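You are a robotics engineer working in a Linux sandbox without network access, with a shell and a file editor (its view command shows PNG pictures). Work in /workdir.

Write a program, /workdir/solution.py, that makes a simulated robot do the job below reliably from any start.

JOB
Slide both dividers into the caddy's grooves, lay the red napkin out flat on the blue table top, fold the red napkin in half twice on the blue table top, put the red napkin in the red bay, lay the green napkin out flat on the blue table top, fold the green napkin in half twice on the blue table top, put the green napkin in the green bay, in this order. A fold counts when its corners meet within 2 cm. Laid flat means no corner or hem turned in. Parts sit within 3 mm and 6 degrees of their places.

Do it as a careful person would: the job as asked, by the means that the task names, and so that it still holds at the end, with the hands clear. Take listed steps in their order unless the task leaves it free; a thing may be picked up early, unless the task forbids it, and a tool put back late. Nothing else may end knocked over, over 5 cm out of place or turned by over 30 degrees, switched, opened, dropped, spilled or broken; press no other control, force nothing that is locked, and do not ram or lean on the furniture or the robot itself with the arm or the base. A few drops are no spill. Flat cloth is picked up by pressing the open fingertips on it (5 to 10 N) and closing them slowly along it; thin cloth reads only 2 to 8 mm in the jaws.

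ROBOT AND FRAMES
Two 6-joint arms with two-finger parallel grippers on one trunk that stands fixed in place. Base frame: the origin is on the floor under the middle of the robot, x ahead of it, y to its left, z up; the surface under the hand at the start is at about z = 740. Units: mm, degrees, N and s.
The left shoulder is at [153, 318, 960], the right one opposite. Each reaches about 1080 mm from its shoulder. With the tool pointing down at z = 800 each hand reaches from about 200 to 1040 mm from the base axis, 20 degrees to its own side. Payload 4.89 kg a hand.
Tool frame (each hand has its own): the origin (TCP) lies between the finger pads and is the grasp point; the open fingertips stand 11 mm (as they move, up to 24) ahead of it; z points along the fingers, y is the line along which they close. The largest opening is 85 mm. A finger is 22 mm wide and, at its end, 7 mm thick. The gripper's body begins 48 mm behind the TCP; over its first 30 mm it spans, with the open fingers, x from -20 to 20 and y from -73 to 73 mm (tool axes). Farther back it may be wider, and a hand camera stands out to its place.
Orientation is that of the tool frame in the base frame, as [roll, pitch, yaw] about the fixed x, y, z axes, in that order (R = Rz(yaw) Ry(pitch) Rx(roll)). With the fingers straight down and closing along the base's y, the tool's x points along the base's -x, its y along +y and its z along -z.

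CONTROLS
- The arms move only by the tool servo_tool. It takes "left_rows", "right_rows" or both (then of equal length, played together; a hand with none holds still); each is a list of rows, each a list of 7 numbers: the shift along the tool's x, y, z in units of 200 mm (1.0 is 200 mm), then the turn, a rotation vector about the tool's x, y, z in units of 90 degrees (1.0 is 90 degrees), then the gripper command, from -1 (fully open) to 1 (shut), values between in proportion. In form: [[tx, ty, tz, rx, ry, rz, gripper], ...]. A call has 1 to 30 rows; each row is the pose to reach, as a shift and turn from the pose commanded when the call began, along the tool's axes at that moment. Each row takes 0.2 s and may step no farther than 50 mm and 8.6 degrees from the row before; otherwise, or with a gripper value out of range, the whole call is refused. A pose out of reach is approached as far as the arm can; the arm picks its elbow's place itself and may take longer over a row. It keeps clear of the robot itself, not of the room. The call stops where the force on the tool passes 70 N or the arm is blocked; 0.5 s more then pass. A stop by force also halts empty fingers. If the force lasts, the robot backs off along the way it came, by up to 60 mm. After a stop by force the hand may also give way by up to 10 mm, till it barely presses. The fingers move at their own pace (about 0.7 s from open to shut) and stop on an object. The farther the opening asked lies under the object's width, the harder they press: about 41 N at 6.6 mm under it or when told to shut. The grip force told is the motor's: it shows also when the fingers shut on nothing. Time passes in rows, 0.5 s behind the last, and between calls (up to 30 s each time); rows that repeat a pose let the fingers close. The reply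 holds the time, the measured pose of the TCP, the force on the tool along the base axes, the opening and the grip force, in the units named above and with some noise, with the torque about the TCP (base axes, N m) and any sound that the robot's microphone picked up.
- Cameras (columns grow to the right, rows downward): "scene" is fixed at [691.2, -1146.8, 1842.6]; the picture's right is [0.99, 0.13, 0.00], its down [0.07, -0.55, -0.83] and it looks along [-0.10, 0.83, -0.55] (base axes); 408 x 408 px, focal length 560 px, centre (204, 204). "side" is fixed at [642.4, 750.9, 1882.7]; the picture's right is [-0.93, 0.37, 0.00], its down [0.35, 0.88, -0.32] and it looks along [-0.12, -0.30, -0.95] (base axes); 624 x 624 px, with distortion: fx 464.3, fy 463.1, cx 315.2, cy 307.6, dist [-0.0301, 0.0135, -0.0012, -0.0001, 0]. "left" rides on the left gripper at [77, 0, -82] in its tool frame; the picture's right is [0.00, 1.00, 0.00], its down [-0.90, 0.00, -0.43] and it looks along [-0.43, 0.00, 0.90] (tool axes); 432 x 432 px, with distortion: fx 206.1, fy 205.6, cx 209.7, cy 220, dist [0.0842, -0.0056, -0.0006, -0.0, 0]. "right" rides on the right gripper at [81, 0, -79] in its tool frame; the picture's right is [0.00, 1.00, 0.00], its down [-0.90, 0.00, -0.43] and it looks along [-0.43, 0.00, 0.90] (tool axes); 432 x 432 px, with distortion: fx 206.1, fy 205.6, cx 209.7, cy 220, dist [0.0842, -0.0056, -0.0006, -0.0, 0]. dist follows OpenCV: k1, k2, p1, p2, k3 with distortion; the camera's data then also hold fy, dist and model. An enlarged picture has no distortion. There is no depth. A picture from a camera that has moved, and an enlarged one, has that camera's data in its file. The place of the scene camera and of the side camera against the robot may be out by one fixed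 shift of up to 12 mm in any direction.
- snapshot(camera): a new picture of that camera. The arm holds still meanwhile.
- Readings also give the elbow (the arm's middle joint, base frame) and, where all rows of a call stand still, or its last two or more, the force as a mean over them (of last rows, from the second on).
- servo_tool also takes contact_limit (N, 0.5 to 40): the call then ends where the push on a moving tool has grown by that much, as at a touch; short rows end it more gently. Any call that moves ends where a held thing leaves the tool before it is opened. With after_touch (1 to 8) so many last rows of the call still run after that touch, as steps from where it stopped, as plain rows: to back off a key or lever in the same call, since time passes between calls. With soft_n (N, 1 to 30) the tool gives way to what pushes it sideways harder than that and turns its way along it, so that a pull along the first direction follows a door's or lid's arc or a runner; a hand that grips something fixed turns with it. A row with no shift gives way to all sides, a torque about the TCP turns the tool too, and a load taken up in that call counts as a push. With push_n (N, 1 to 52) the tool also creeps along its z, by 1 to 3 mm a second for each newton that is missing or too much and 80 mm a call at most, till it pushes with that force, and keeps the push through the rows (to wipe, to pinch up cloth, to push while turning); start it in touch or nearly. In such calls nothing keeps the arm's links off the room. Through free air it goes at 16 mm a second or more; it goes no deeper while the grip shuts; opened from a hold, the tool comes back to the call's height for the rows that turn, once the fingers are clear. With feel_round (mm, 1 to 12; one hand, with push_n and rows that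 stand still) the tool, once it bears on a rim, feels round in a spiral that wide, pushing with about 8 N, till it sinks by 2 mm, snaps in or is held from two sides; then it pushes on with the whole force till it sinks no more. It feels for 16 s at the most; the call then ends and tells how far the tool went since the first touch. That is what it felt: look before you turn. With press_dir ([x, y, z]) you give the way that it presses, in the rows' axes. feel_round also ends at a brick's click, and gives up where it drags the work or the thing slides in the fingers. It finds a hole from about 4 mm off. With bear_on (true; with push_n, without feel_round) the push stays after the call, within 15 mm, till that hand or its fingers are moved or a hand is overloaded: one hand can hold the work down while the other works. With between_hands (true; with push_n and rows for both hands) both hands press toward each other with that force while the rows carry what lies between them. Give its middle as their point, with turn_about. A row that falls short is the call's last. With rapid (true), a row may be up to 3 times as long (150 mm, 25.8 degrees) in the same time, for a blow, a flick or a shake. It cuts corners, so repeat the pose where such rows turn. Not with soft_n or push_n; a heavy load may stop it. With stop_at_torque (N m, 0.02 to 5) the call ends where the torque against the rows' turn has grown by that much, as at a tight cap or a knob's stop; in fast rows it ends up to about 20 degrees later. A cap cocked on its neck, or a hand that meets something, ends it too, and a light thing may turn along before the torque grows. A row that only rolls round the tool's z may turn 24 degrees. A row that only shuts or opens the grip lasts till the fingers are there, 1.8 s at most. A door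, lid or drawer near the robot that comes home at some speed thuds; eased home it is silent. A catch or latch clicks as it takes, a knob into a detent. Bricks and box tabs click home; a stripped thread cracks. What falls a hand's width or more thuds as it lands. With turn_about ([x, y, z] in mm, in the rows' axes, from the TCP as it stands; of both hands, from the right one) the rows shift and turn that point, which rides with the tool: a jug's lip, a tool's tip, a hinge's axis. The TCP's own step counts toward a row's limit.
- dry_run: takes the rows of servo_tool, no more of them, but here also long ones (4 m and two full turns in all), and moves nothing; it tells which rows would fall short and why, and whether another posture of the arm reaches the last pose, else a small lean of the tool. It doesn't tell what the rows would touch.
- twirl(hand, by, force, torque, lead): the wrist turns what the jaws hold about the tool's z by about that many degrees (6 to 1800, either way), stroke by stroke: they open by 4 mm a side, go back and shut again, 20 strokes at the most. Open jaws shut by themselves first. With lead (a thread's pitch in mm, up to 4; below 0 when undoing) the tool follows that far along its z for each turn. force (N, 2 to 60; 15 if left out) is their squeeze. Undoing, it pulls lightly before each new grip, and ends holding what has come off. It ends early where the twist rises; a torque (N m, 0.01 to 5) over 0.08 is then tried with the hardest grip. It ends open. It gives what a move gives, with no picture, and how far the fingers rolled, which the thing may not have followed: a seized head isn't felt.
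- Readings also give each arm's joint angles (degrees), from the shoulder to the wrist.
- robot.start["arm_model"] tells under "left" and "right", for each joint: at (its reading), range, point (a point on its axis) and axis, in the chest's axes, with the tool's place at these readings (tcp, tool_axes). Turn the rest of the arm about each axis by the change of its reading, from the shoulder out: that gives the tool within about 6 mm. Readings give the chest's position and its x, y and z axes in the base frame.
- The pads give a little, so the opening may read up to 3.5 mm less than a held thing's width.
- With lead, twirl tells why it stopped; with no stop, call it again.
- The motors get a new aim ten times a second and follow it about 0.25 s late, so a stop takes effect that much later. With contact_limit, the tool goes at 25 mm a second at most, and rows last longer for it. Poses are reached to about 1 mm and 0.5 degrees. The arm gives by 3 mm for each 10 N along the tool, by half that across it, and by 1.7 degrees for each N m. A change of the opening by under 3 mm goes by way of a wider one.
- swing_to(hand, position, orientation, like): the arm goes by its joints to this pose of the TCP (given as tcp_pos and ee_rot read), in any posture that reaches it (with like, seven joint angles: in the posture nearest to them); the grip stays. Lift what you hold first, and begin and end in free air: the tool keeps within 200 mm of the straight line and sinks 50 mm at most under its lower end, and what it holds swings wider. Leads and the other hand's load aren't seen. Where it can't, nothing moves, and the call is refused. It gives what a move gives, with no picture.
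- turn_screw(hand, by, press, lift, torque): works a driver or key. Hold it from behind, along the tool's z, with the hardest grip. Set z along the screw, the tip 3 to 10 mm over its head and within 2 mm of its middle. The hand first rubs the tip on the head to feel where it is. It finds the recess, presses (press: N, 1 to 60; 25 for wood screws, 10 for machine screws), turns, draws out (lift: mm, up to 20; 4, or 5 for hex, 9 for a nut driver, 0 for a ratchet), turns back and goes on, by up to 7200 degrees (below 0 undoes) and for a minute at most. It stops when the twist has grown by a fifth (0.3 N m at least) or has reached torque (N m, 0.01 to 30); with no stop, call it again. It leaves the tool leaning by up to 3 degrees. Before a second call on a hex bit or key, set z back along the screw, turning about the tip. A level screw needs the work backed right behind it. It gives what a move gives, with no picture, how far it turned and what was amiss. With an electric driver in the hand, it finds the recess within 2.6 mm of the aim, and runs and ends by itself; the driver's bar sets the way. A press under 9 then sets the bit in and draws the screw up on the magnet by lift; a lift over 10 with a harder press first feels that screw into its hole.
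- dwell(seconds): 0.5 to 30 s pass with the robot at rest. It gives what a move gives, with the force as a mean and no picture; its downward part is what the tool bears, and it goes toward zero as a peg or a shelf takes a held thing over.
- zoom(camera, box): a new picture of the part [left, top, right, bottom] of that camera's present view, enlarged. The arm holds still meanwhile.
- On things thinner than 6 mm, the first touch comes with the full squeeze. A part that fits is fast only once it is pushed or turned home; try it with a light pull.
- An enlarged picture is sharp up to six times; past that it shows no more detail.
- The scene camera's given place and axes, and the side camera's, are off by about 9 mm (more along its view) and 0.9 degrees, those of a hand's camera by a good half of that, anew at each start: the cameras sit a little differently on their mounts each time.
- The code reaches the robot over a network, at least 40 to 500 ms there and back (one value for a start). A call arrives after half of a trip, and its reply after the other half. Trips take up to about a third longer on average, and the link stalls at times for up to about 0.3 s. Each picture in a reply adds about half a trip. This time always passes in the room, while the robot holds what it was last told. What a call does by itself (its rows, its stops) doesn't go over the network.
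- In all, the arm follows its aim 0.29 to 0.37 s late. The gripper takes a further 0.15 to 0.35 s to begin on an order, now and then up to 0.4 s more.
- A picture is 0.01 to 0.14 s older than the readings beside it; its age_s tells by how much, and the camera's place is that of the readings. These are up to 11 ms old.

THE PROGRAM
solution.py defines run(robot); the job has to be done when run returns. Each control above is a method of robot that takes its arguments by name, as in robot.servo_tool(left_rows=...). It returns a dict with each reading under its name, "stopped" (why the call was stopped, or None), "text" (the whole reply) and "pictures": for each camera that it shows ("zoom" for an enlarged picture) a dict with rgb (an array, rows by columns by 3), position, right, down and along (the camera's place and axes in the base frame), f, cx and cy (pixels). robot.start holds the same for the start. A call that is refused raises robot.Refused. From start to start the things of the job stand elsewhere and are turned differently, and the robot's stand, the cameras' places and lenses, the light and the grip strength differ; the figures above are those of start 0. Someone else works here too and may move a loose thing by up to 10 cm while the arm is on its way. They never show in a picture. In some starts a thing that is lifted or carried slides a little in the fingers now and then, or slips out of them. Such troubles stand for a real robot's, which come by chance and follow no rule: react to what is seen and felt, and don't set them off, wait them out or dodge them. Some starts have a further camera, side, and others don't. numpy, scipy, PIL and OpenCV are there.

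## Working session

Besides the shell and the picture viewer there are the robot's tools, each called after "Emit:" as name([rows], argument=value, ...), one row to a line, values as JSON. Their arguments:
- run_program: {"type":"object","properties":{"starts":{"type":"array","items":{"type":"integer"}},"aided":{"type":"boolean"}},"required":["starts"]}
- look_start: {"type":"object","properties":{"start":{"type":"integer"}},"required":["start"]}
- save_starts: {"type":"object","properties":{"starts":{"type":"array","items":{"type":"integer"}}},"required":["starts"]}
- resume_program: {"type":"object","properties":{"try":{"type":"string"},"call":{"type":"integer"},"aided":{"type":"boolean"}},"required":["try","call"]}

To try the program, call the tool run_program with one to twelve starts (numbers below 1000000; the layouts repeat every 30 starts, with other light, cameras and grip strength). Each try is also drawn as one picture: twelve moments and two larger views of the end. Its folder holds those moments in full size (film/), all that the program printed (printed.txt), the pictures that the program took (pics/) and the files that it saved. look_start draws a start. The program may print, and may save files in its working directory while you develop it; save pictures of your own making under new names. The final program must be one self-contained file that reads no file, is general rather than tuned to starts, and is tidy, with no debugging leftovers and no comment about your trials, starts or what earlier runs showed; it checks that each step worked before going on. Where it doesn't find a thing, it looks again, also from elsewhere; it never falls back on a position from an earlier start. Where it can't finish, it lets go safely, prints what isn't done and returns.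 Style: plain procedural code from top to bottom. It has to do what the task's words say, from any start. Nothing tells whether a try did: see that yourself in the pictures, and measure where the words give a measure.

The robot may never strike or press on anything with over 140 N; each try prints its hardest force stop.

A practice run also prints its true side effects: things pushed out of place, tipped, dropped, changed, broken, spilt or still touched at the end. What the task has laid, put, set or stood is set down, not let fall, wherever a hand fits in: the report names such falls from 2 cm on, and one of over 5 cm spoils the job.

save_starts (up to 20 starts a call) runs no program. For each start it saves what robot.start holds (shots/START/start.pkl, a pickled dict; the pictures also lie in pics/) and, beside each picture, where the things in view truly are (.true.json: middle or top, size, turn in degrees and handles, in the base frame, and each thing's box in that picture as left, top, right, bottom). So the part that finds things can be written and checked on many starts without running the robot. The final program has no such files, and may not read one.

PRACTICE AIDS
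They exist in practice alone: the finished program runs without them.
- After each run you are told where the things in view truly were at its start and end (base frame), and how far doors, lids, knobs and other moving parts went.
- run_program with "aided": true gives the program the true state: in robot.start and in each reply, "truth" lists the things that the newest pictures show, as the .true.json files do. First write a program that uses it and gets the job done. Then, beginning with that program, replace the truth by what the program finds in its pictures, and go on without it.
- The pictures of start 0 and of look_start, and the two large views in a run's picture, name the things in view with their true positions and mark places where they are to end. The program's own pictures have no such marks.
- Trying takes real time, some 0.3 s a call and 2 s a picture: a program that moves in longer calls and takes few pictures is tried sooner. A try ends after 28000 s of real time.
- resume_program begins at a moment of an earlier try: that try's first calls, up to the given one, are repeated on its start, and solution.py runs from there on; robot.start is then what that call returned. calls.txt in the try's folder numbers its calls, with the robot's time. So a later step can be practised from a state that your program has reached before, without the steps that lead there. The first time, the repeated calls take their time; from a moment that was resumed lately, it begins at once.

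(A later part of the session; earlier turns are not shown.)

View /workdir/v/a.png

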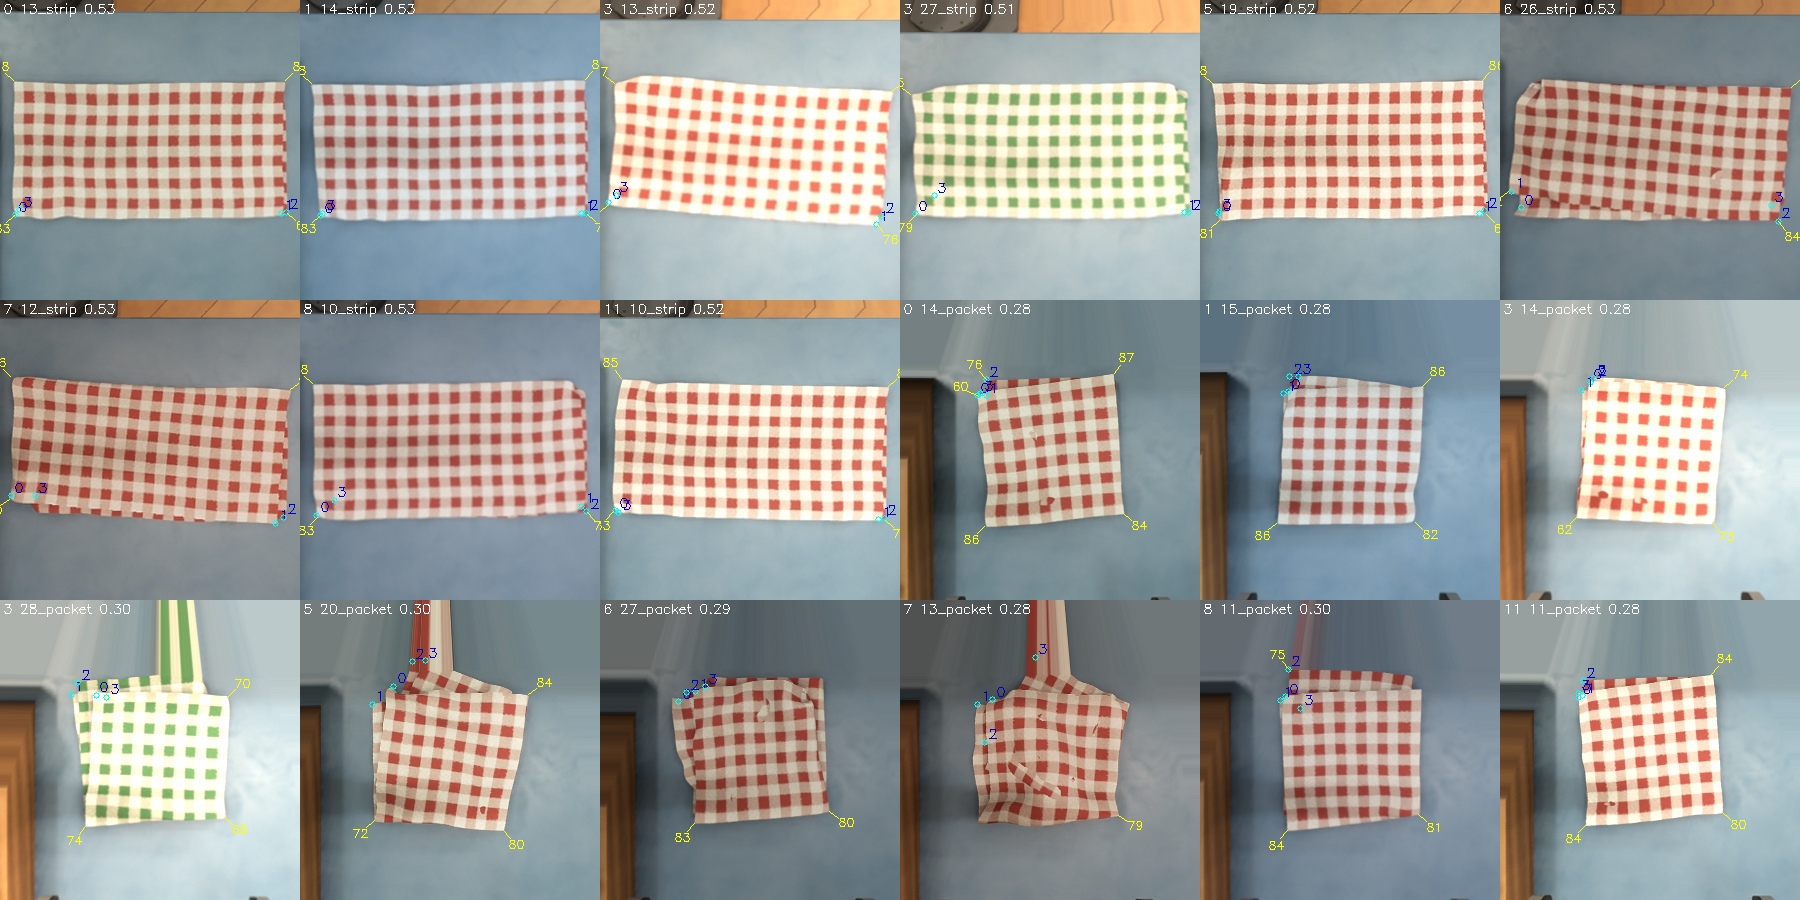

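```bash
cd /workdir && ls && wc -l src/*.py e.py && cat src/a_motion.py src/b_camera.py
```

```text
brief.py
corners.py
dv.py
e.py
e034.py
e_fold.py
kin.py
last.sh
lib0.py
lib1.py
mk.sh
mock.py
mont.py
off.py
per0.py
pics
runs
shots
solution.py
src
src_033
src_045
start0
t1.py
tab.py
v
views.py
  178 src/a_motion.py
   80 src/b_camera.py
  149 src/c_caddy.py
   58 src/d_table.py
   51 src/dev.py
  279 src/e_divider.py
  109 src/f_cloth.py
  103 src/g_handle.py
  167 src/h_napkin.py
  127 src/i_fold.py
   29 e.py
 1330 total
import cv2
import numpy as np
from scipy import ndimage, optimize
from scipy.spatial.transform import Rotation

HANDS = ('left', 'right')
SHOULDER = {'left': np.array([60.0, 420.0, 960.0]), 'right': np.array([60.0, -420.0, 960.0])}
TIP = 24.0  # the shut fingertips stand this far ahead of the TCP

world = {}  # the robot, its last reply and what has been measured
aim = {}    # per hand: fingertip x, y, z, yaw, lean along x, lean along y, opening
told = {}   # per hand: the tool pose last commanded


# ---------------------------------------------------------------- geometry

def vec(*parts):
    return np.hstack(parts).astype(float)


def norm(v):
    return np.linalg.norm(v, axis=-1)


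def unit(v):
    return np.asarray(v, float) / norm(v)


def cross(a, b):
    return a[..., 0] * b[..., 1] - a[..., 1] * b[..., 0]


def heading(v):
    return np.degrees(np.arctan2(v[1], v[0]))


def towards(angle):
    return vec(np.cos(np.radians(angle)), np.sin(np.radians(angle)))


def wrap(angle, low=-180, period=360):
    return (angle - low) % period + low


# ---------------------------------------------------------------- moving

def reading(hand, name):
    return world['reply'][f'{hand}_{name}']


def measured_pose(hand):
    turn = Rotation.from_euler('xyz', reading(hand, 'ee_rot'), degrees=True)
    return vec(reading(hand, 'tcp_pos')), turn.as_matrix()


def tip_rise(opening):
    """How far open fingertips stand behind shut ones."""
    return TIP + 32.6 - np.sqrt(57.15 ** 2 - (opening / 2 - 4.9) ** 2)


def leaning(lean):
    return Rotation.from_rotvec([lean[1], -lean[0], 0], degrees=True)


def wrist_middle(hand, place):
    """The yaw at which the wrist is in the middle of its range, with the hand at this place."""
    out = place - SHOULDER[hand][:2]
    return heading(out) + np.degrees(np.arcsin(127 / norm(out))) * (1 if hand == 'left' else -1)


def wrist_yaw(hand, place, yaw):
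    """The yaw, or the nearest to it, that the wrist can take at this place."""
    middle = wrist_middle(hand, place)
    return middle + np.clip(wrap(yaw - middle), -163, 163)


def tool_pose(hand, goal):
    """The TCP pose for an aim. The hand leans outward where it would not reach upright."""
    out = goal[:2] - SHOULDER[hand][:2]
    tilts = np.radians(np.arange(0, 35, 0.25))
    ahead = np.sqrt(out @ out - 127 ** 2) - 266 * np.sin(tilts) - 100 * np.cos(tilts)
    above = goal[2] + 266 * np.cos(tilts) - 100 * np.sin(tilts) - SHOULDER[hand][2]
    need = np.degrees(tilts[np.argmax(vec(np.hypot(ahead, above)[:-1], 0) < 810)])
    lean = goal[4:6] + (unit(out) * max(0, need - goal[4:6] @ unit(out)) if need else 0)
    yaw = np.clip(goal[3], *(wrist_middle(hand, goal[:2]) + vec(-166, 166)))
    axes = (leaning(lean) * Rotation.from_euler('z', yaw, degrees=True)).as_matrix() * [-1, 1, -1]
    return goal[:3] - axes[:, 2] * TIP, axes


def take_stock(hand):
    """Make the aim what the arm really does."""
    told[hand] = place, axes = measured_pose(hand)
    fingers = axes[:, 2]
    lean = fingers[:2] / max(norm(fingers[:2]), 1e-9) * np.degrees(np.arccos(min(1, -fingers[2])))
    upright = leaning(lean).inv().apply(axes[:, 1])
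    joints = reading(hand, 'joint angles')
    wound = (joints[6] - joints[0]) * (1 if hand == 'left' else -1)
    opening = aim[hand][6] if hand in aim else min(85, reading(hand, 'gripper_width'))
    aim[hand] = vec(place + fingers * TIP, wrap(heading(upright) - 90, wound - 180), lean, opening)


def play(paths, **options):
    """Run the hands through lists of aims. Returns why they ended early, or None."""
    for first in range(0, len(next(iter(paths.values()))), 30):
        rows = {}
        for hand, path in paths.items():
            start, start_axes = told[hand]
            rows[hand + '_rows'] = []
            for aim[hand] in path[first:first + 30]:
                told[hand] = place, axes = tool_pose(hand, aim[hand])
                turn = Rotation.from_matrix(start_axes.T @ axes).as_rotvec(degrees=True)
                grip = np.clip(1 - 2 * aim[hand][6] / 85, -1, 1)
                rows[hand + '_rows'].append(vec(start_axes.T @ (place - start) / 200, turn / 90, grip).tolist())
        world['reply'] = world['robot'].servo_tool(**rows, **options)
        short = 'out of reach' in world['reply']['text']
        if world['reply']['stopped'] or short:
            for hand in paths:
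                take_stock(hand)
            return world['reply']['stopped'] or 'out of reach'
    return None


def to(at=None, z=None, yaw=None, lean=None, opening=None, by=None):
    """A waypoint; what is left out stays as it is."""
    return dict(at=at, z=z, yaw=yaw, lean=lean, opening=opening, by=by)


def reached(start, waypoint):
    goal = start.copy()
    for key, part in (('at', slice(0, 2)), ('z', 2), ('yaw', 3), ('lean', slice(4, 6)), ('opening', 6)):
        if waypoint[key] is not None:
            goal[part] = waypoint[key]
    if waypoint['by'] is not None:
        goal[:3] += waypoint['by']
    return goal


def rows_allowed(hand, path):
    poses = [tool_pose(hand, goal) for goal in path]
    return all(norm(a[0] - b[0]) < 47 and Rotation.from_matrix(a[1].T @ b[1]).magnitude() < np.radians(7.8)
               for a, b in zip(poses, poses[1:]))


def move(ways, step=45, **options):
    """Move the hands together through their waypoints, by at most step mm a row."""
    paths = {hand: [aim[hand]] for hand in ways}
    for k in range(max(map(len, ways.values()))):
        legs = {hand: (paths[hand][-1], reached(paths[hand][-1], way[k] if k < len(way) else to()))
                for hand, way in ways.items()}
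        count = max(1, *(int(np.ceil(norm(b[:3] - a[:3]) / step - 1e-6)) for a, b in legs.values()))
        while not all(rows_allowed(hand, np.linspace(a, b, count + 1)) for hand, (a, b) in legs.items()):
            count += 1
        for hand, (a, b) in legs.items():
            paths[hand] += list(np.linspace(a, b, count + 1)[1:])
    return play({hand: path[1:] for hand, path in paths.items()}, **options)


def go(hand, *waypoints, **options):
    return move({hand: waypoints}, **options)


def go_all(hands, *waypoints, **options):
    return move({hand: waypoints for hand in hands}, **options)


def settle(*hands, within=0.4):
    """Take out the small difference between the aims and the measured poses."""
    goals = {hand: [aim[hand]] for hand in hands}
    for _ in range(4):
        for hand in hands:
            take_stock(hand)
        errors = [norm(aim[hand][:3] - goals[hand][0][:3]) for hand in hands]
        if max(errors) < within:
            aim.update({hand: goals[hand][0] for hand in hands})
            return
        play(goals)


# ---------------------------------------------------------------- cameras

def project(picture, points):
    local = (np.asarray(points, float) - picture['position']) @ picture['axes']
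    return local[..., :2] / np.maximum(local[..., 2:], 1e-3) * picture['f'] + picture['centre']


def corrected(picture, error):
    """The picture with its camera shifted and turned by the error of the mount."""
    return dict(picture, position=picture['position'] + picture['axes'] @ error[:3],
                axes=picture['axes'] @ Rotation.from_rotvec(error[3:], degrees=True).as_matrix())


def camera_data(shot):
    return dict(rgb=np.ascontiguousarray(shot['rgb']), position=vec(shot['position']), f=shot['f'],
                axes=np.array([shot['right'], shot['down'], shot['along']], float).T, centre=vec(shot['cx'], shot['cy']) - 0.5)


def note_camera(hand, shot):
    """Keep the hand camera's data in the tool's frame."""
    place, axes = measured_pose(hand)
    camera = camera_data(shot)
    world['camera', hand] = dict(camera, position=axes.T @ (camera['position'] - place), axes=axes.T @ camera['axes'])
    world['error', hand] = np.zeros(6)


def photo(hand, points=None):
    """An enlarged picture of the hand camera that takes in these points, or else its whole view."""
    camera = world['camera', hand]
    width = len(camera['rgb'])
    box = [0, 0, width, width]
    place, axes = measured_pose(hand)
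    if points is not None:
        pixels = np.clip(project(camera, (np.asarray(points) - place) @ axes), 0, width)
        half = np.clip(np.ptp(pixels, axis=0).max() / 2 + 4, 30, width / 2)
        middle = np.clip((pixels.min(0) + pixels.max(0)) / 2, half, width - half)
        box = [int(v) for v in vec(middle - half, middle + half)]
    shot = world['robot'].zoom(camera=hand, box=box)['pictures']['zoom']
    picture = corrected(camera_data(shot), world['error', hand])
    picture['fingers'] = project(picture, place + axes @ vec(15, 0, TIP - tip_rise(aim[hand][6])))[1]
    return picture


def square(centre, size, z):
    return [vec(vec(centre) + size / 2 * vec(i, j), z) for i in (-1, 1) for j in (-1, 1)]


def on_plane(picture, pixels, z):
    """Where the rays through these pixels meet the level plane at height z."""
    flat = (np.asarray(pixels, float) - picture['centre']) / picture['f']
    rays = flat @ picture['axes'][:, :2].T + picture['axes'][:, 2]
    return picture['position'][:2] + rays[..., :2] * (z - picture['position'][2]) / rays[..., 2:]


def top_view(picture, low, high, z, step=1.0):
    """The picture redrawn from straight above on the plane at height z; rows run along x."""
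    x, y = np.meshgrid(np.arange(low[0], high[0], step), np.arange(low[1], high[1], step), indexing='ij')
    pixels = project(picture, np.stack([x, y, np.full(x.shape, z)], -1)).astype(np.float32)
    rgb = cv2.remap(picture['rgb'].astype(np.float32), pixels[..., 0], pixels[..., 1], cv2.INTER_LINEAR,
                    borderMode=cv2.BORDER_REPLICATE)
    seen = ((pixels >= 0) & (pixels <= len(picture['rgb']) - 1)).all(-1)
    return dict(rgb=rgb, seen=seen, origin=vec(low), step=step, places=np.stack([x, y], -1), pixels=pixels)


def sample(view, layer, points):
    index = (np.asarray(points) - view['origin']) / view['step']
    return ndimage.map_coordinates(layer, [index[..., 0], index[..., 1]], order=1, mode='nearest')


def largest(mask):
    labels, count = ndimage.label(mask)
    return labels == 1 + np.argmax(np.bincount(labels.ravel(), minlength=2)[1:]) if count else mask


def outline(mask):
    """The outer border of a mask as (column, row) pairs."""
    borders = cv2.findContours(mask.astype(np.uint8), cv2.RETR_EXTERNAL, cv2.CHAIN_APPROX_NONE)[0]
    return max(borders, key=len)[:, 0].astype(float)
```

```bash
cd /workdir && cat src/f_cloth.py src/g_handle.py
```

```text
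# ---------------------------------------------------------------- seeing a napkin

NAPKIN, CHECK = 300, 11.5  # the side of a napkin and of one of its checks


def cloth_view(picture, colour, low, high, step=1.0):
    """A top view of the table with the mask and the outline of one napkin, or None if it is not there."""
    view = top_view(picture, low, high, world['z'] + 1, step)
    view['seen'] &= (view['pixels'][..., 1] < picture['fingers']) & on_table(view['places'], 2)
    view['seen'] &= cv2.remap(caddy_pixels(picture, 3), view['pixels'], None, cv2.INTER_NEAREST) == 0
    tint = felt_colour(view['rgb'], colour) * view['seen']
    dyed = ndimage.binary_opening(tint > 0.2, np.ones((int(4 / step), int(4 / step))))
    if dyed.sum() * step ** 2 < 500:
        return None
    mask = ((warmth(view) > 0.09) | (tint > 0.25)) & (tint > -0.25) & view['seen']
    mask &= ndimage.distance_transform_edt(~dyed) * step < 19
    mask = ndimage.binary_opening(ndimage.binary_fill_holes(ndimage.binary_closing(mask)))
    view['mask'] = mask = largest(mask)
    view['ink'] = -np.log(view['rgb'][..., 1 if colour == 'red' else 0] + 10)
    view['area'] = mask.sum() * step ** 2 / NAPKIN ** 2
    view['middle'] = view['places'][mask].mean(0)
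    border = ndimage.gaussian_filter1d(outline(mask)[:, ::-1] * step + view['origin'], 1 / step, axis=0, mode='wrap')
    run = vec(0, np.cumsum(norm(np.diff(border, axis=0))))
    view['outline'] = np.stack([np.interp(np.arange(0, run[-1]), run, border[:, k]) for k in (0, 1)], 1)
    return view


def look(hand, colour, centre, size, yaw=0):
    """Look at a square of the table from above."""
    height = max(size / 1.1, 240)
    place = vec(centre) + (77 - 0.19 * height) * towards(yaw)
    go(hand, to(z=max(aim[hand][2], world['z'] + 100)), to(place, world['z'] + height - 106, yaw, (0, 0), 85))
    picture = photo(hand, square(centre, size, world['z']))
    return cloth_view(picture, colour, vec(centre) - size * 0.6, vec(centre) + size * 0.6)


def fit_line(points):
    middle = points.mean(0)
    direction = np.linalg.svd(points - middle, full_matrices=False)[2][0]
    return middle, direction * np.sign(direction @ (points[-1] - points[0]))


def meeting_point(view, index, steps):
    """Where the outline's two straight stretches on either side of a point would meet, and their two directions."""
    border = view['outline']
    (p, one), (q, other) = (fit_line(border[(index + way * steps) % len(border)]) for way in (1, -1))
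    if abs(cross(one, other)) < 0.75:
        return None, None
    return p + one * cross(q - p, other) / cross(one, other), np.array([one, other])


def hem_corner(view, near):
    """The corner that two long hems make about the point near, and by how much the cloth ends short of it."""
    tip, hems = meeting_point(view, np.argmin(norm(view['outline'] - near)), np.arange(38, 88))
    if tip is None:
        return None
    return dict(tip=tip, inward=heading(hems.sum(0)), short=norm(view['outline'] - tip).min())


def match_checks(view, tip, hems):
    """How well the three by three checks at a tip match those at a napkin's corner."""
    first, second = np.meshgrid(*[(np.arange(12) + 0.5) / 4] * 2, indexing='ij')
    matches = []
    for sizes in np.dstack(np.meshgrid(*[CHECK * vec(0.78, 0.89, 1, 1.1)] * 2)).reshape(-1, 2, 1):
        ink = sample(view, view['ink'], tip + np.dstack([first, second]) @ (hems * sizes))
        for odd in ((0, 0), (0, 1), (1, 0), (1, 1)):
            pattern = (first.astype(int) + odd[0]) % 2 + (second.astype(int) + odd[1]) % 2
            matches.append(np.corrcoef(ink.ravel(), pattern.ravel())[0, 1])
    return max(matches)


def find_corners(view):
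    """The napkin's own corners that lie free on the table, the surest first."""
    border = view['outline']
    before, after = np.roll(border, 12, 0) - border, np.roll(border, -12, 0) - border
    sense = np.sign(cross(border, np.roll(border, -1, 0)).sum())
    angles = np.degrees(np.arctan2(cross(after, before) * sense, (before * after).sum(1))) % 360
    corners = []
    for index in np.flatnonzero((angles == ndimage.minimum_filter1d(angles, 15, mode='wrap')) & (angles < 130)):
        fits = []
        for reach in (16, 30):
            tip, hems = meeting_point(view, index, np.arange(3, reach))
            if tip is not None and norm(tip - border[index]) < 6:
                fits.append(dict(tip=tip, inward=heading(hems.sum(0)), score=match_checks(view, tip, hems)))
        corners += sorted(fits, key=lambda fit: -fit['score'])[:1]
    return sorted((corner for corner in corners if corner['score'] > 0.6), key=lambda corner: -corner['score'])


def fit_box(view, axis):
    """The napkin's outline as a box: its middle, its heading near axis, and its sizes along and across that."""
    axis = wrap(cv2.minAreaRect(view['outline'].astype(np.float32))[2], axis - 45, 90)
    axes = np.array([towards(axis), towards(axis + 90)])
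    low, high = np.percentile(view['outline'] @ axes.T, [10, 90], axis=0)
    return (low + high) / 2 @ axes, axis, high - low


def midline(view):
    """The two ends of the line that parts a flat napkin or a strip in half, the one to the box's left first."""
    ends = []
    middle, axis, sizes = view['box']
    along, across = towards(axis), towards(axis + 90)
    ahead, aside = (view['outline'] - middle) @ along, (view['outline'] - middle) @ across
    for side in (1, -1):
        near = (side * aside > sizes[1] / 2 - 75) & (side * aside < sizes[1] / 2 - 25)
        half = (np.median(ahead[near & (ahead > 0)]) + np.median(ahead[near & (ahead < 0)])) / 2
        ends.append(middle + half * along + np.median(aside[(abs(ahead - half) < 20) & (side * aside > 0)]) * across)
    return ends


# ---------------------------------------------------------------- handling cloth

def spot(point, yaw, slide=(0, 0)):
    """Where a pinch ends. With slide, one finger stays at the point and the other opens that way."""
    return vec(point), yaw, vec(slide)


def finger_path(place, openings, depth):
    """Waypoints that keep the fingertips this deep under the cloth's face while the opening changes."""
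    point, yaw, slide = place
    return [to(point + slide * opening / 2, world['z'] + 1 - depth - tip_rise(opening), yaw, (0, 0), opening)
            for opening in openings]


def holds_cloth(*hands, least=0.5):
    return all(reading(hand, 'gripper_width') > least for hand in hands)


def hover(spots, opening, height=70):
    """Bring the open fingertips just over their spots. Returns whether they got there."""
    if move({hand: finger_path(place, [opening], -height) + finger_path(place, [opening], -10)
             for hand, place in spots.items()}):
        return False
    settle(*spots, within=1.0)
    return True


def sweep(spots, opening, end):
    """Press the open fingertips on the cloth with about 7 N and close them along it. Returns why they stopped."""
    move({hand: finger_path(place, [opening], 2.5) for hand, place in spots.items()}, step=4.5)
    depth = {hand: 2.5 + np.clip((7 - reading(hand, 'force')[2]) / 2.5, -4, 2) for hand in spots}
    openings = np.linspace(opening, end, int((opening - end) / 5) + 1)
    stopped = move({hand: finger_path(place, openings, depth[hand]) for hand, place in spots.items()})
    trace('shut', {hand: (round(depth[hand], 1), reading(hand, 'force')[2], reading(hand, 'gripper_width'), reading(hand, 'grip_force')) for hand in spots})
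    return stopped


def tighten(hands, stopped=None):
    """Shut again the hands whose grip has not come to its full force."""
    for _ in range(2):
        loose = [hand for hand in hands if stopped or reading(hand, 'grip_force') < 15]
        if loose:
            stopped = go_all(loose, to(opening=4), to(opening=0), to(), to())
            trace('again', {hand: (reading(hand, 'gripper_width'), reading(hand, 'grip_force')) for hand in loose})


def pinch(spots, opening, tries=3):
    """Pinch the cloth up at a spot for each hand. Returns whether every hand has cloth."""
    for height in (70, 20, 20)[:tries]:
        if not hover(spots, opening, height):
            return False
        tighten(spots, sweep(spots, opening, 0))
        spots = {hand: place for hand, place in spots.items() if not holds_cloth(hand, least=1.0)}
        if not spots:
            return True
        go_all(spots, to(opening=opening), to(by=(0, 0, 20)))
        opening += 6
    return False


def carry(ways, step):
    """Move hands that hold cloth. Returns whether they got there and still hold it."""
    stopped = move(ways, step=step)
    trace('carried', {hand: (aim[hand][:3].round().tolist(), reading(hand, 'gripper_width')) for hand in ways})
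    return not stopped and holds_cloth(*ways)


def abreast(gap, *poses):
    """Ways for both hands side by side. A pose is the middle, the height, the heading from right to left and a lean."""
    return {hand: [to(vec(middle) + side * gap / 2 * towards(axis), world['z'] + height, axis - 90 - 90 * side, lean or (0, 0))
                   for middle, height, axis, *lean in poses] for hand, side in (('left', 1), ('right', -1))}


def smooth_out(slides, opening=48, pull=0):
    """Undo a pinch: open the fingers on the table, with the inner one still, so that the cloth is spread again."""
    spots = {hand: spot(aim[hand][:2], aim[hand][3], slide) for hand, slide in slides.items()}
    move({hand: finger_path(place, [0], 1.5) for hand, place in spots.items()}, step=3)
    move({hand: finger_path(place, np.repeat(np.arange(6, opening + 1, 6), 2), 2) for hand, place in spots.items()})
    if pull:
        move({hand: [to(by=vec(pull * slide, 0))] for hand, slide in slides.items()}, step=4)
    go_all(slides, to(by=(0, 0, 12)), to(by=(0, 0, 60)), step=15)


def put_down():
    """Lower whatever cloth the hands hold onto the table, let go of it and rise clear."""
    holding = [hand for hand in HANDS if aim[hand][6] < 5 and holds_cloth(hand)]
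    lifted = [hand for hand in holding if aim[hand][2] > world['z'] + 40]
    trace('put down', holding, lifted)
    if len(lifted) == 2:
        go_all(HANDS, to(z=world['z'] + 270, lean=(0, 0)), step=30)
        move(abreast(min(norm(aim['left'][:2] - aim['right'][:2]), 300), ((450, 340), 270, 90), ((600, 340), 14, 90)), step=30)
    for hand in HANDS:
        if hand not in lifted:
            go(hand, to(opening=40), to(), to(z=max(aim[hand][2], world['z'] + 130)))
            if lifted:
                park(hand)
    if len(lifted) == 1:
        go(lifted[0], to(z=world['z'] + 300, lean=(0, 0)), to((460, 260), world['z'] + 360), to((620, 300), world['z'] + 14), step=30)
    if lifted:
        go_all(lifted, to(opening=40), to(), to(), to(z=world['z'] + 130))
    park('right')
```

```bash
cd /workdir && cat src/h_napkin.py src/i_fold.py src/dev.py e.py
```

```text
# ---------------------------------------------------------------- laying a napkin out

def find_napkin(colour):
    """Find a napkin on the table and look at it closely. Returns the view, or None."""
    for attempt in range(3):
        view = survey(attempt)
        view = view and cloth_view(view['picture'], colour, *world['table'], 2.0)
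        if view:
            low, high = view['outline'].min(0), view['outline'].max(0)
            view = look('left', colour, (low + high) / 2, (high - low).max() + 80)
        if view:
            return view
    return None


def corner_spot(hand, corner):
    point = corner['tip'] + V.get('inset', 45) * towards(corner['inward'])
    return spot(point, wrist_yaw(hand, point, corner['inward'] + (90 if hand == 'left' else -90)))


def find_tail(colour, corner):
    """Lift the napkin beside a corner and trail it over the table. Returns the corner that then lies at its far end."""
    z = world['z']
    point = corner['tip'] + 62 * towards(corner['inward'] - 45) + 22 * towards(corner['inward'] + 45)
    if not pinch({'left': spot(point, wrist_yaw('left', point, corner['inward'] + 90))}, 36):
        return None
    clear = vec(max(point[0], 430), np.clip(point[1], 260, 520))
    if not carry({'left': [to(z=z + 160), to(clear, z + 400), to((410, 240), z + 390, -45), *[to()] * 4]}, 40):
        return None
    if not carry({'left': [to((415, 245), z + 345), to((650, 470), z + 40), to((690, 510), z + 6)]}, 35):
        return None
    view = look('right', colour, (500, 270), 330, 45)
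    show('kite', view)
    tails = [tail for tail in (find_corners(view) if view else []) if 270 < norm(tail['tip'] - aim['left'][:2]) < 400]
    return tails[0] if tails else None


def find_apex(colour, tail):
    """Take the tail too and lay the napkin down as a triangle. Returns the corner at its top."""
    z, half = world['z'], (330 - V.get('inset', 45)) / 2 + 2
    if not pinch({'right': corner_spot('right', tail)}, 42):
        return None
    far = V.get('far', 740)
    if not carry({'left': [to(by=(-15, -25, 100)), to((far, 310 + half), z + 260, 0), to((far, 330 + half))],
                  'right': [to(z=z + 100), to((far, 330 - half), z + 260, 0)]}, 35):
        return None
    if not carry({hand: [to(by=(-10, 0, -40)), to(by=(-130, 0, -55)), to(by=(-150, 15, -135)), to(by=(450 - far - 20, 5, -24))]
                  for hand in HANDS} if far > 740 else
                 {hand: [to(by=(-10, 0, -40)), to(by=(-120, 0, -55)), to(by=(-150, 15, -135)), to((410, 350 + side * half), z + 6)]
                  for hand, side in (('left', 1), ('right', -1))}, 30):
        return None
    go('left', to(opening=30), to(by=(0, 0, 60)))
    view = look('left', colour, (530, 380), 360)
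    show('triangle', view)
    if not view:
        return None
    top = view['outline'][np.argmax(view['outline'][:, 0])]
    apexes = [corner for corner in find_corners(view) if norm(corner['tip'] - top) < 30] + [hem_corner(view, top)]
    apexes = [apex for apex in apexes if apex and 200 < norm(apex['tip'] - aim['right'][:2]) < 300]
    trace('apexes', apexes)
    return apexes[0] if apexes else None


def lay_by_corners(apex):
    """Take a second corner, lift the napkin by both and lay it out on the table."""
    z, inset = world['z'], V.get('inset', 45)
    half = NAPKIN / 2 - (inset + 21) / np.sqrt(2)
    if not pinch({'left': corner_spot('left', apex)}, 42):
        return False
    if not carry({'left': [to(by=(-25, 0, 120)), to((380, 350 + half), z + 320, -45)],
                  'right': [to(by=(0, 25, 120)), to((380, 350 - half), z + 320, 45)]}, 35):
        return False
    outward = {'left': towards(45), 'right': towards(-45)}
    back = V.get('back', 0)
    if not carry({hand: [to(by=(10, 0, -45)), to(by=(90, 0, -55)), to(by=(170, 0, -185)), to(by=(30, 0, -5 if back else -15)),
                         to(by=vec(-back * outward[hand], -24 if back else -14))] for hand in HANDS}, 30):
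        return False
    smooth_out(outward, pull=back)
    park('right')
    return True


def spread_out(colour, view):
    """Starting from one free corner, get hold of the opposite one, then of one beside that, and lay the napkin out."""
    corners = find_corners(view)
    if not corners:
        tip = view['outline'][np.argmax(norm(view['outline'] - view['middle']))]
        corners = [dict(tip=tip, inward=heading(view['middle'] - tip))]
    tail = find_tail(colour, corners[0])
    apex = tail and find_apex(colour, tail)
    return bool(apex) and lay_by_corners(apex)


def uncurl(corner):
    """Take a corner that stands up and bend its crease the other way. Returns whether there was such a corner."""
    z, inward = world['z'], towards(corner['inward'])
    hinge = corner['tip'] + max(corner['short'], 20) * inward
    yaw = wrist_yaw('left', hinge, corner['inward'] - 90)
    go('left', to(hinge + 8 * inward, z + 70, yaw, (0, 0), 44), to(z=z + 35))
    settle('left', within=0.7)
    go('left', to(z=z + 5 - tip_rise(44)), step=8)
    go('left', to(hinge + inward, z + 5, opening=0), to(), to(), to(), step=2)
    caught = holds_cloth('left')
    trace('uncurl', reading('left', 'gripper_width'))
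    if caught:
        arc = [to(hinge + ahead * inward, z + height) for ahead, height in ((20, 32), (45, 42), (75, 25))]
        go('left', *arc, to(hinge + 85 * inward, z + 1.5), to(), *arc[::-1], to(opening=24), to(), to(hinge - 15 * inward), step=10)
    go('left', to(z=z + 60))
    return caught


def rub_out(corner):
    """Push the cloth inward over a corner that is tucked under, so that it comes out, and draw it back."""
    inward = towards(corner['inward'])
    place = spot(corner['tip'] + max(50, corner['short'] * 2) * inward, wrist_yaw('left', corner['tip'], corner['inward'] - 90))
    if hover({'left': place}, 10):
        go('left', *finger_path(place, [10], 1.5), step=4)
        go('left', to(by=vec(60 * inward, 0)), to(by=vec(-65 * inward, 0)), to(by=(0, 0, 30)), step=8)
    trace('rubbed')


def mend_corner(colour, near, inward):
    """Look at a corner of the spread napkin from above and turn it out if need be. Returns whether it lies flat."""
    for attempt in range(4):
        view = look('left', colour, near + 46 * towards(inward), 240, wrist_yaw('left', near, inward))
        corner = view and hem_corner(view, near)
        show('corner', view); trace('corner', corner)
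        if not corner or corner['short'] > 42 or attempt == 3:
            break
        if corner['short'] < 5:
            return True
        if attempt == 1 or not uncurl(corner):
            rub_out(corner)
    return bool(corner) and corner['short'] < 8


def is_box(view, axis, sizes, over, under):
    """Whether the napkin's outline fills a box of about these sizes."""
    view['box'] = box = fit_box(view, axis)
    trace('box', box, view['area'] * NAPKIN ** 2 / np.prod(box[2]))
    fits = ((box[2] < vec(sizes) + over) & (box[2] > vec(sizes) - under)).all()
    return fits and view['area'] * NAPKIN ** 2 > 0.93 * np.prod(box[2])


def lay_flat(colour):
    """Lay a napkin out flat. Returns a view of it, or None."""
    for _ in range(V.get('tries', 6)):
        view = find_napkin(colour)
        show('heap', view)
        if not view:
            return None
        if not spread_out(colour, view):
            put_down()
            continue
        view = look('left', colour, (560, 350), 420)
        show('laid', view)
        if not view or not is_box(view, 0, (NAPKIN, NAPKIN), 20, 22):
            continue
        middle, axis, sizes = view['box']
        if all(mend_corner(colour, middle - norm(sizes) / 2 * towards(axis + turn), axis + turn) for turn in (135, 45, -45, -135)):
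            view = look('left', colour, middle, 420)
            show('flat', view)
            if view and is_box(view, 0, (NAPKIN, NAPKIN), 15, 12):
                return view
    return None


# ---------------------------------------------------------------- folding and stowing

def fold_once(colour, view):
    """Pinch the flat napkin up along its middle and lay it over. Returns a view of the strip, or None."""
    left, right = midline(view)
    axis = heading(left - right)
    left, right = left - 14 * towards(axis), right + 14 * towards(axis)
    trace('fold 1 at', left, right)
    if not pinch({'left': spot(left, axis - 180), 'right': spot(right, axis)}, 36):
        return None
    gap = norm(left - right)
    if not carry(abreast(gap, ((left + right) / 2, 158, axis), ((595, 345), 158, 90)), 20):
        return None
    if not carry(abreast(gap, ((595, 345), 138, 90), ((555, 345), 118, 90), ((440, 345), 8, 90), ((415, 345), 5, 90)), 15):
        return None
    go_all(HANDS, to(opening=20), to(), to(by=(-6, 0, 3)), to(by=(-25, 0, 2)), to(by=(0, 0, 50)), step=8)
    park('right')
    view = look('left', colour, (490, 345), 380)
    show('strip', view); state('strip')
    return view if view and is_box(view, 90, (NAPKIN, NAPKIN / 2), 25, 25) else None


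def fold_again(colour, view):
    """Gather the strip up across its middle and draw it over the table's edge. Returns a view of the packet, or None."""
    left, right = midline(view)
    middle, axis, gap = (left + right) / 2, heading(left - right) % 360, 127
    trace('fold 2 at', left, right)
    spots = {'left': spot(middle + gap / 2 * towards(axis), axis - 180), 'right': spot(middle - gap / 2 * towards(axis), axis)}
    first, second = V.get('w2', (76, 76))
    if move(abreast(gap + 40, (middle, 160, axis))) or not hover(spots, first):
        return None
    sweep(spots, first, 18); state('gathered')
    move({hand: finger_path(place, [18, *np.linspace(18, second, 4)], -6) for hand, place in spots.items()})
    tighten(HANDS, sweep(spots, second, 0)); state('shut')
    free = NAPKIN / 2 - (first - 18 + second) / 2
    if not carry(abreast(gap, (middle, free + 37, axis)), 20):
        return None
    state('hang')
    swing = [(middle + (vec(400, 290) - middle) * part, 150, axis + (90 - axis) * part) for part in np.arange(1, 10) / 9]
    edge = world['table'][0][0]
    if not carry(abreast(gap, *swing, ((edge - 17, 290), 140, 90, -25, 0), ((edge - 17, 290), 20, 90, -25, 0)), 20):
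        return None
    lean = V.get('end lean', 0)
    if not carry(abreast(gap, ((edge + 11, 290), 13, 90, -25, 0), ((edge + 71, 290), 10, 90, -25, 0),
                         ((edge + free + 43, 290), 8 - lean / 12, 90, lean, 0), ((edge + free + 63, 290), 5 - lean / 6, 90, lean, 0)), 15):
        return None
    state('laid')
    if lean:
        go_all(HANDS, to(opening=20, by=(0, 0, 4)), to(), to(by=(15, 0, 18)), to(by=(45, 0, 10)), to(by=(10, 0, 50)), step=8)
    else:
        go_all(HANDS, to(opening=20, by=(0, 0, 3)), to(), to(by=(0, 0, 25)), to(by=(45, 0, 10)), to(by=(10, 0, 50)), step=8)
    park('right')
    view = look('left', colour, (480, 290), 260)
    show('packet', view); state('packet')
    return view if view and is_box(view, 0, (NAPKIN / 2, NAPKIN / 2), 50, 50) else None


def scoop(feet, along, lean=25, opening=44):
    """Take the packet's closed edge: one fingertip slides up to it on the table, the other comes down on it."""
    sine, cosine = np.sin(np.radians(lean)), np.cos(np.radians(lean))

    def ways(*stages):
        return {hand: [to(foot + (ahead - wide / 2 * cosine - tip_rise(wide) * sine) * along,
                          world['z'] + height + 1.5 + (7 + wide / 2) * sine - tip_rise(wide) * cosine, yaw, -lean * along, wide)
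                       for ahead, height, wide in stages] for hand, (foot, yaw) in feet.items()}

    if move(ways((55, 100, opening), (55, 30, opening), (50, 3, opening))):
        return False
    settle(*feet, within=1.0)
    move(ways((48, 0, opening), (15, 0, opening)), step=6)
    tighten(feet, move(ways(*[(2 + 13 * part, 0, opening * part) for part in (*np.linspace(1, 0, 9), 0, 0)])))
    state('scooped')
    return holds_cloth(*feet, least=1.5)


def stow(colour, view):
    """Take the folded napkin by its last crease and draw it over the wall into its bay."""
    middle, axis, sizes = view['box']
    along, across, gap = towards(axis), towards(axis + 90), 127
    kind = V.get('stow', 'two')
    foot = middle + (sizes[0] / 2 - V.get('foot', 20)) * along
    bay, turn = bay_middle(world['caddy'], colour)[:2], wrap(world['caddy'][3], -90, 180)
    if kind == 'corner':
        z = world['z']
        along = towards(axis + 45)
        foot = middle + (norm(sizes) / 2 - 36) * along
        if not scoop({'left': (foot, axis - 45)}, along):
            return False
        if not carry({'left': [to(foot - 30 * along, z + 70, lean=-10 * along), to(foot - 110 * along, z + 180, lean=(0, 0)), to(foot - 130 * along, z + 260)]}, 25):
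            return False
        state('hang')
        way = turn + (-135 if colour == 'red' else -45)
        yaw = wrist_yaw('left', bay, way - 90)
        if not carry({'left': [to(bay - 215 * towards(way), z + 260, yaw)]}, 30):
            return False
        if not carry({'left': [to(bay + ahead * towards(way), z + height) for ahead, height in
                               ((-205, 200), (-150, 175), (-70, 130), (-10, 70), (20, 26), (80, 18))]}, 15):
            return False
        state('in')
        go('left', to(opening=14, by=(0, 0, 2)), to(), to(by=(0, 0, 25)), to(by=(0, 0, 90)))
    else:
        hands = HANDS if kind != 'one' else ['left']
        gap = gap if kind != 'one' else 0
        pair = lambda *poses: {hand: abreast(gap, *poses)[hand] for hand in hands}
        feet = {hand: (foot + side * gap / 2 * across, axis - 90 * side) for hand, side in zip(hands, (1, -1))}
        if kind != 'one':
            move(abreast(gap + 30, (foot + 40 * along, 150, axis + 90)))
        if kind == 'hook':
            if not pinch({hand: spot(point - 10 * along, yaw, along) for hand, (point, yaw) in feet.items()}, 52, tries=1):
                return False
            state('scooped')
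        elif not scoop(feet, along, 40 if kind == 'one' else 25):
            return False
        if not carry(pair((foot - 30 * along, 60, axis + 90, *(-15 * along)), (foot - 80 * along, 150, axis + 90), (foot - 90 * along, 220, axis + 90)), 25):
            return False
        state('hang')
        way = [(bay + ahead * towards(turn), height, turn + 90)
               for ahead, height in ((-122, 220), (-122, 145), (-85, 142), (-45, 122), (-12, 85), (5, 45), (15, 20), (64, 16))]
        if not (carry(pair(way[0]), 30) and carry(pair(*way[1:]), 15)):
            return False
        state('in')
        go_all(hands, to(opening=12, by=(0, 0, 2)), to(), to(by=(0, 0, 25)), to(by=(0, 0, 90)))
    park('right')
    show('bay', look('left', colour, bay, 260)); state('bay')
    return True


import time, pickle, os, re
T0 = time.time()
V = {}
_play = play
class Timeout(Exception): pass
def play(paths, **options):
    if world['reply']['clock'] > V.get('cap', 1e9): raise Timeout()
    r = _play(paths, **options)
    if r and 'as was asked' not in r:
        log('   STOP', round(world['reply']['clock'], 1), r, '|', ' | '.join(l for l in world['reply']['text'].split('\n') if 'reach' in l or 'stops so far' in l)[:300])
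    return r
_photo = photo
PICS = []
def photo(hand, points=None):
    p = _photo(hand, points)
    PICS.append(p); return p
def begin(robot):
    world['robot'] = robot; world['reply'] = robot.start
    if 'left_tcp_pos' not in world['reply']: world['reply'] = robot.dwell(seconds=0.5)
    for h in HANDS:
        take_stock(h)
        if aim[h][6] < 12: aim[h][6] = 0
        note_camera(h, robot.start['pictures'].get(h) or robot.snapshot(camera=h)['pictures'][h])
_log = open('log.txt', 'w')
def log(*a): print(*a, file=_log, flush=True)
np.set_printoptions(precision=1, suppress=True, linewidth=200, legacy='1.25')
def things(name): return [t for t in world['reply'].get('truth', []) if t['name'] == name]
def nap():
    t = things(V.get('colour', 'red') + ' napkin')
    return (np.array(t[0]['own_corners']).astype(int).tolist(), t[0]['lies_open'], t[0]['top_z']) if t else None
def trace(tag, *a):
    log(round(world['reply']['clock']), f'[{round(time.time()-T0)}]', tag, *[np.round(v, 2) if isinstance(v, (float, np.ndarray)) else v for v in a])
    if tag in ('divider', 'probe'): log('      truth', [(t['centre'], t['yaw'], t.get('tilt')) for t in things('divider')])
    if tag in ('carried', 'shut'): log('      ', nap())
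SHOWN = []
def show(tag, view):
    world['reply'] = world['robot'].dwell(seconds=0.5)
    SHOWN.append(tag); name = f'{len(SHOWN):02d}_{tag}'
    pickle.dump(dict(picture=PICS[-1], colour=V.get('colour'), truth=nap(), world={k: v for k, v in world.items() if k not in ('robot', 'reply', 'empty caddy')}, box=view and (view['origin'], view['places'][-1, -1]), aim=dict(aim)), open(name + '.pkl', 'wb'))
    trace('VIEW ' + name, view and round(view['area'], 2), view and [(c['tip'].round().tolist(), round(c['inward']), round(c['score'], 2)) for c in find_corners(view)]); log('      ', nap())
def restore(path):
    d = pickle.load(open('/workdir/runs/' + path, 'rb')); world.update(d['world']); V['colour'] = d['colour']; return d
def run_number(): return int(re.findall(r'start(\d+)', os.getcwd())[-1])
def peek(tag, centre, size=110, hand='left'):
    show(tag, look(hand, V['colour'], centre, size, aim[hand][3])); print(tag, nap())
def spread_of():
    t = nap()
    if not t: return None
    c = np.array(t[0], float); d = norm(c[:, None] - c[None])
    return np.sort(d[np.triu_indices(4, 1)]).round().tolist(), t[1], t[2]
def state(tag): log('STATE', round(world['reply']['clock']), tag, *((nap()[0], spread_of()[0][-1], nap()[2]) if nap() else ()), [reading(h, 'gripper_width') for h in HANDS if aim[h][6] < 5])
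def stage_stray(kind):
    view = survey(); bar, _ = aim_at_divider(min(spot_dividers(wood_view(view['picture'], *AREA, 3.0)), key=lambda b: b[0]))
    if grasp_divider(bar) is None: return
    at, lean = {0: ((570, 100), 0), 1: ((500, 110), 30), 2: ((600, 210), 30), 3: ((720, 45), 10)}[kind]
    go('left', to(at, 838, -95 if kind < 3 else -90), step=30); go('left', to(lean=(lean, 0), z=822), step=10); go('left', to(opening=60), to(), to(), to(z=900), to(lean=(0, 0)))
    log('staged', [(t['centre'], t['yaw'], t.get('tilt')) for t in things('divider')])
    view = survey(); bar, lying = stray_divider([]); trace('divider', bar, lying)
    if bar is not None: clear_stray(bar, lying, free_spot(view))
def run(robot):
    begin(robot); n = run_number(); V['cap'] = 900; V['tries'] = 3
    ok = find_bearings(); trace('bearings', ok, world['caddy'], world['table'].tolist())
    if n % 3 == 0: stage_stray(n // 3 % 4)
    try:
        home = []
        for c in SIDE:
            ok = fit_divider(c, home); trace('fitted', c, ok); home += [c] * ok
        print('dividers', home, round(world['reply']['clock']))
        for k, colour in enumerate(SIDE):
            V['colour'] = colour
            V['inset'], V['back'] = ((45, 15), (45, 0), (34, 0))[(n + k) % 3]
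            V['stow'] = ('two', 'corner', 'hook', 'one')[(n + 2 * k) % 4]
            V['end lean'] = (0, -25)[(n // 4 + k) % 2]; V['w2'] = ((76, 76), (60, 60))[n // 2 % 2]
            log('VARIANT', V)
            view = lay_flat(colour); print(colour, 'flat', bool(view), round(world['reply']['clock']))
            view = view and fold_once(colour, view)
            view = view and fold_again(colour, view); print(' packet', view and spread_of())
            if not (view and stow(colour, view)): put_down(); break
            print(' bay', V['stow'], spread_of())
    except Timeout: print('cap')
```

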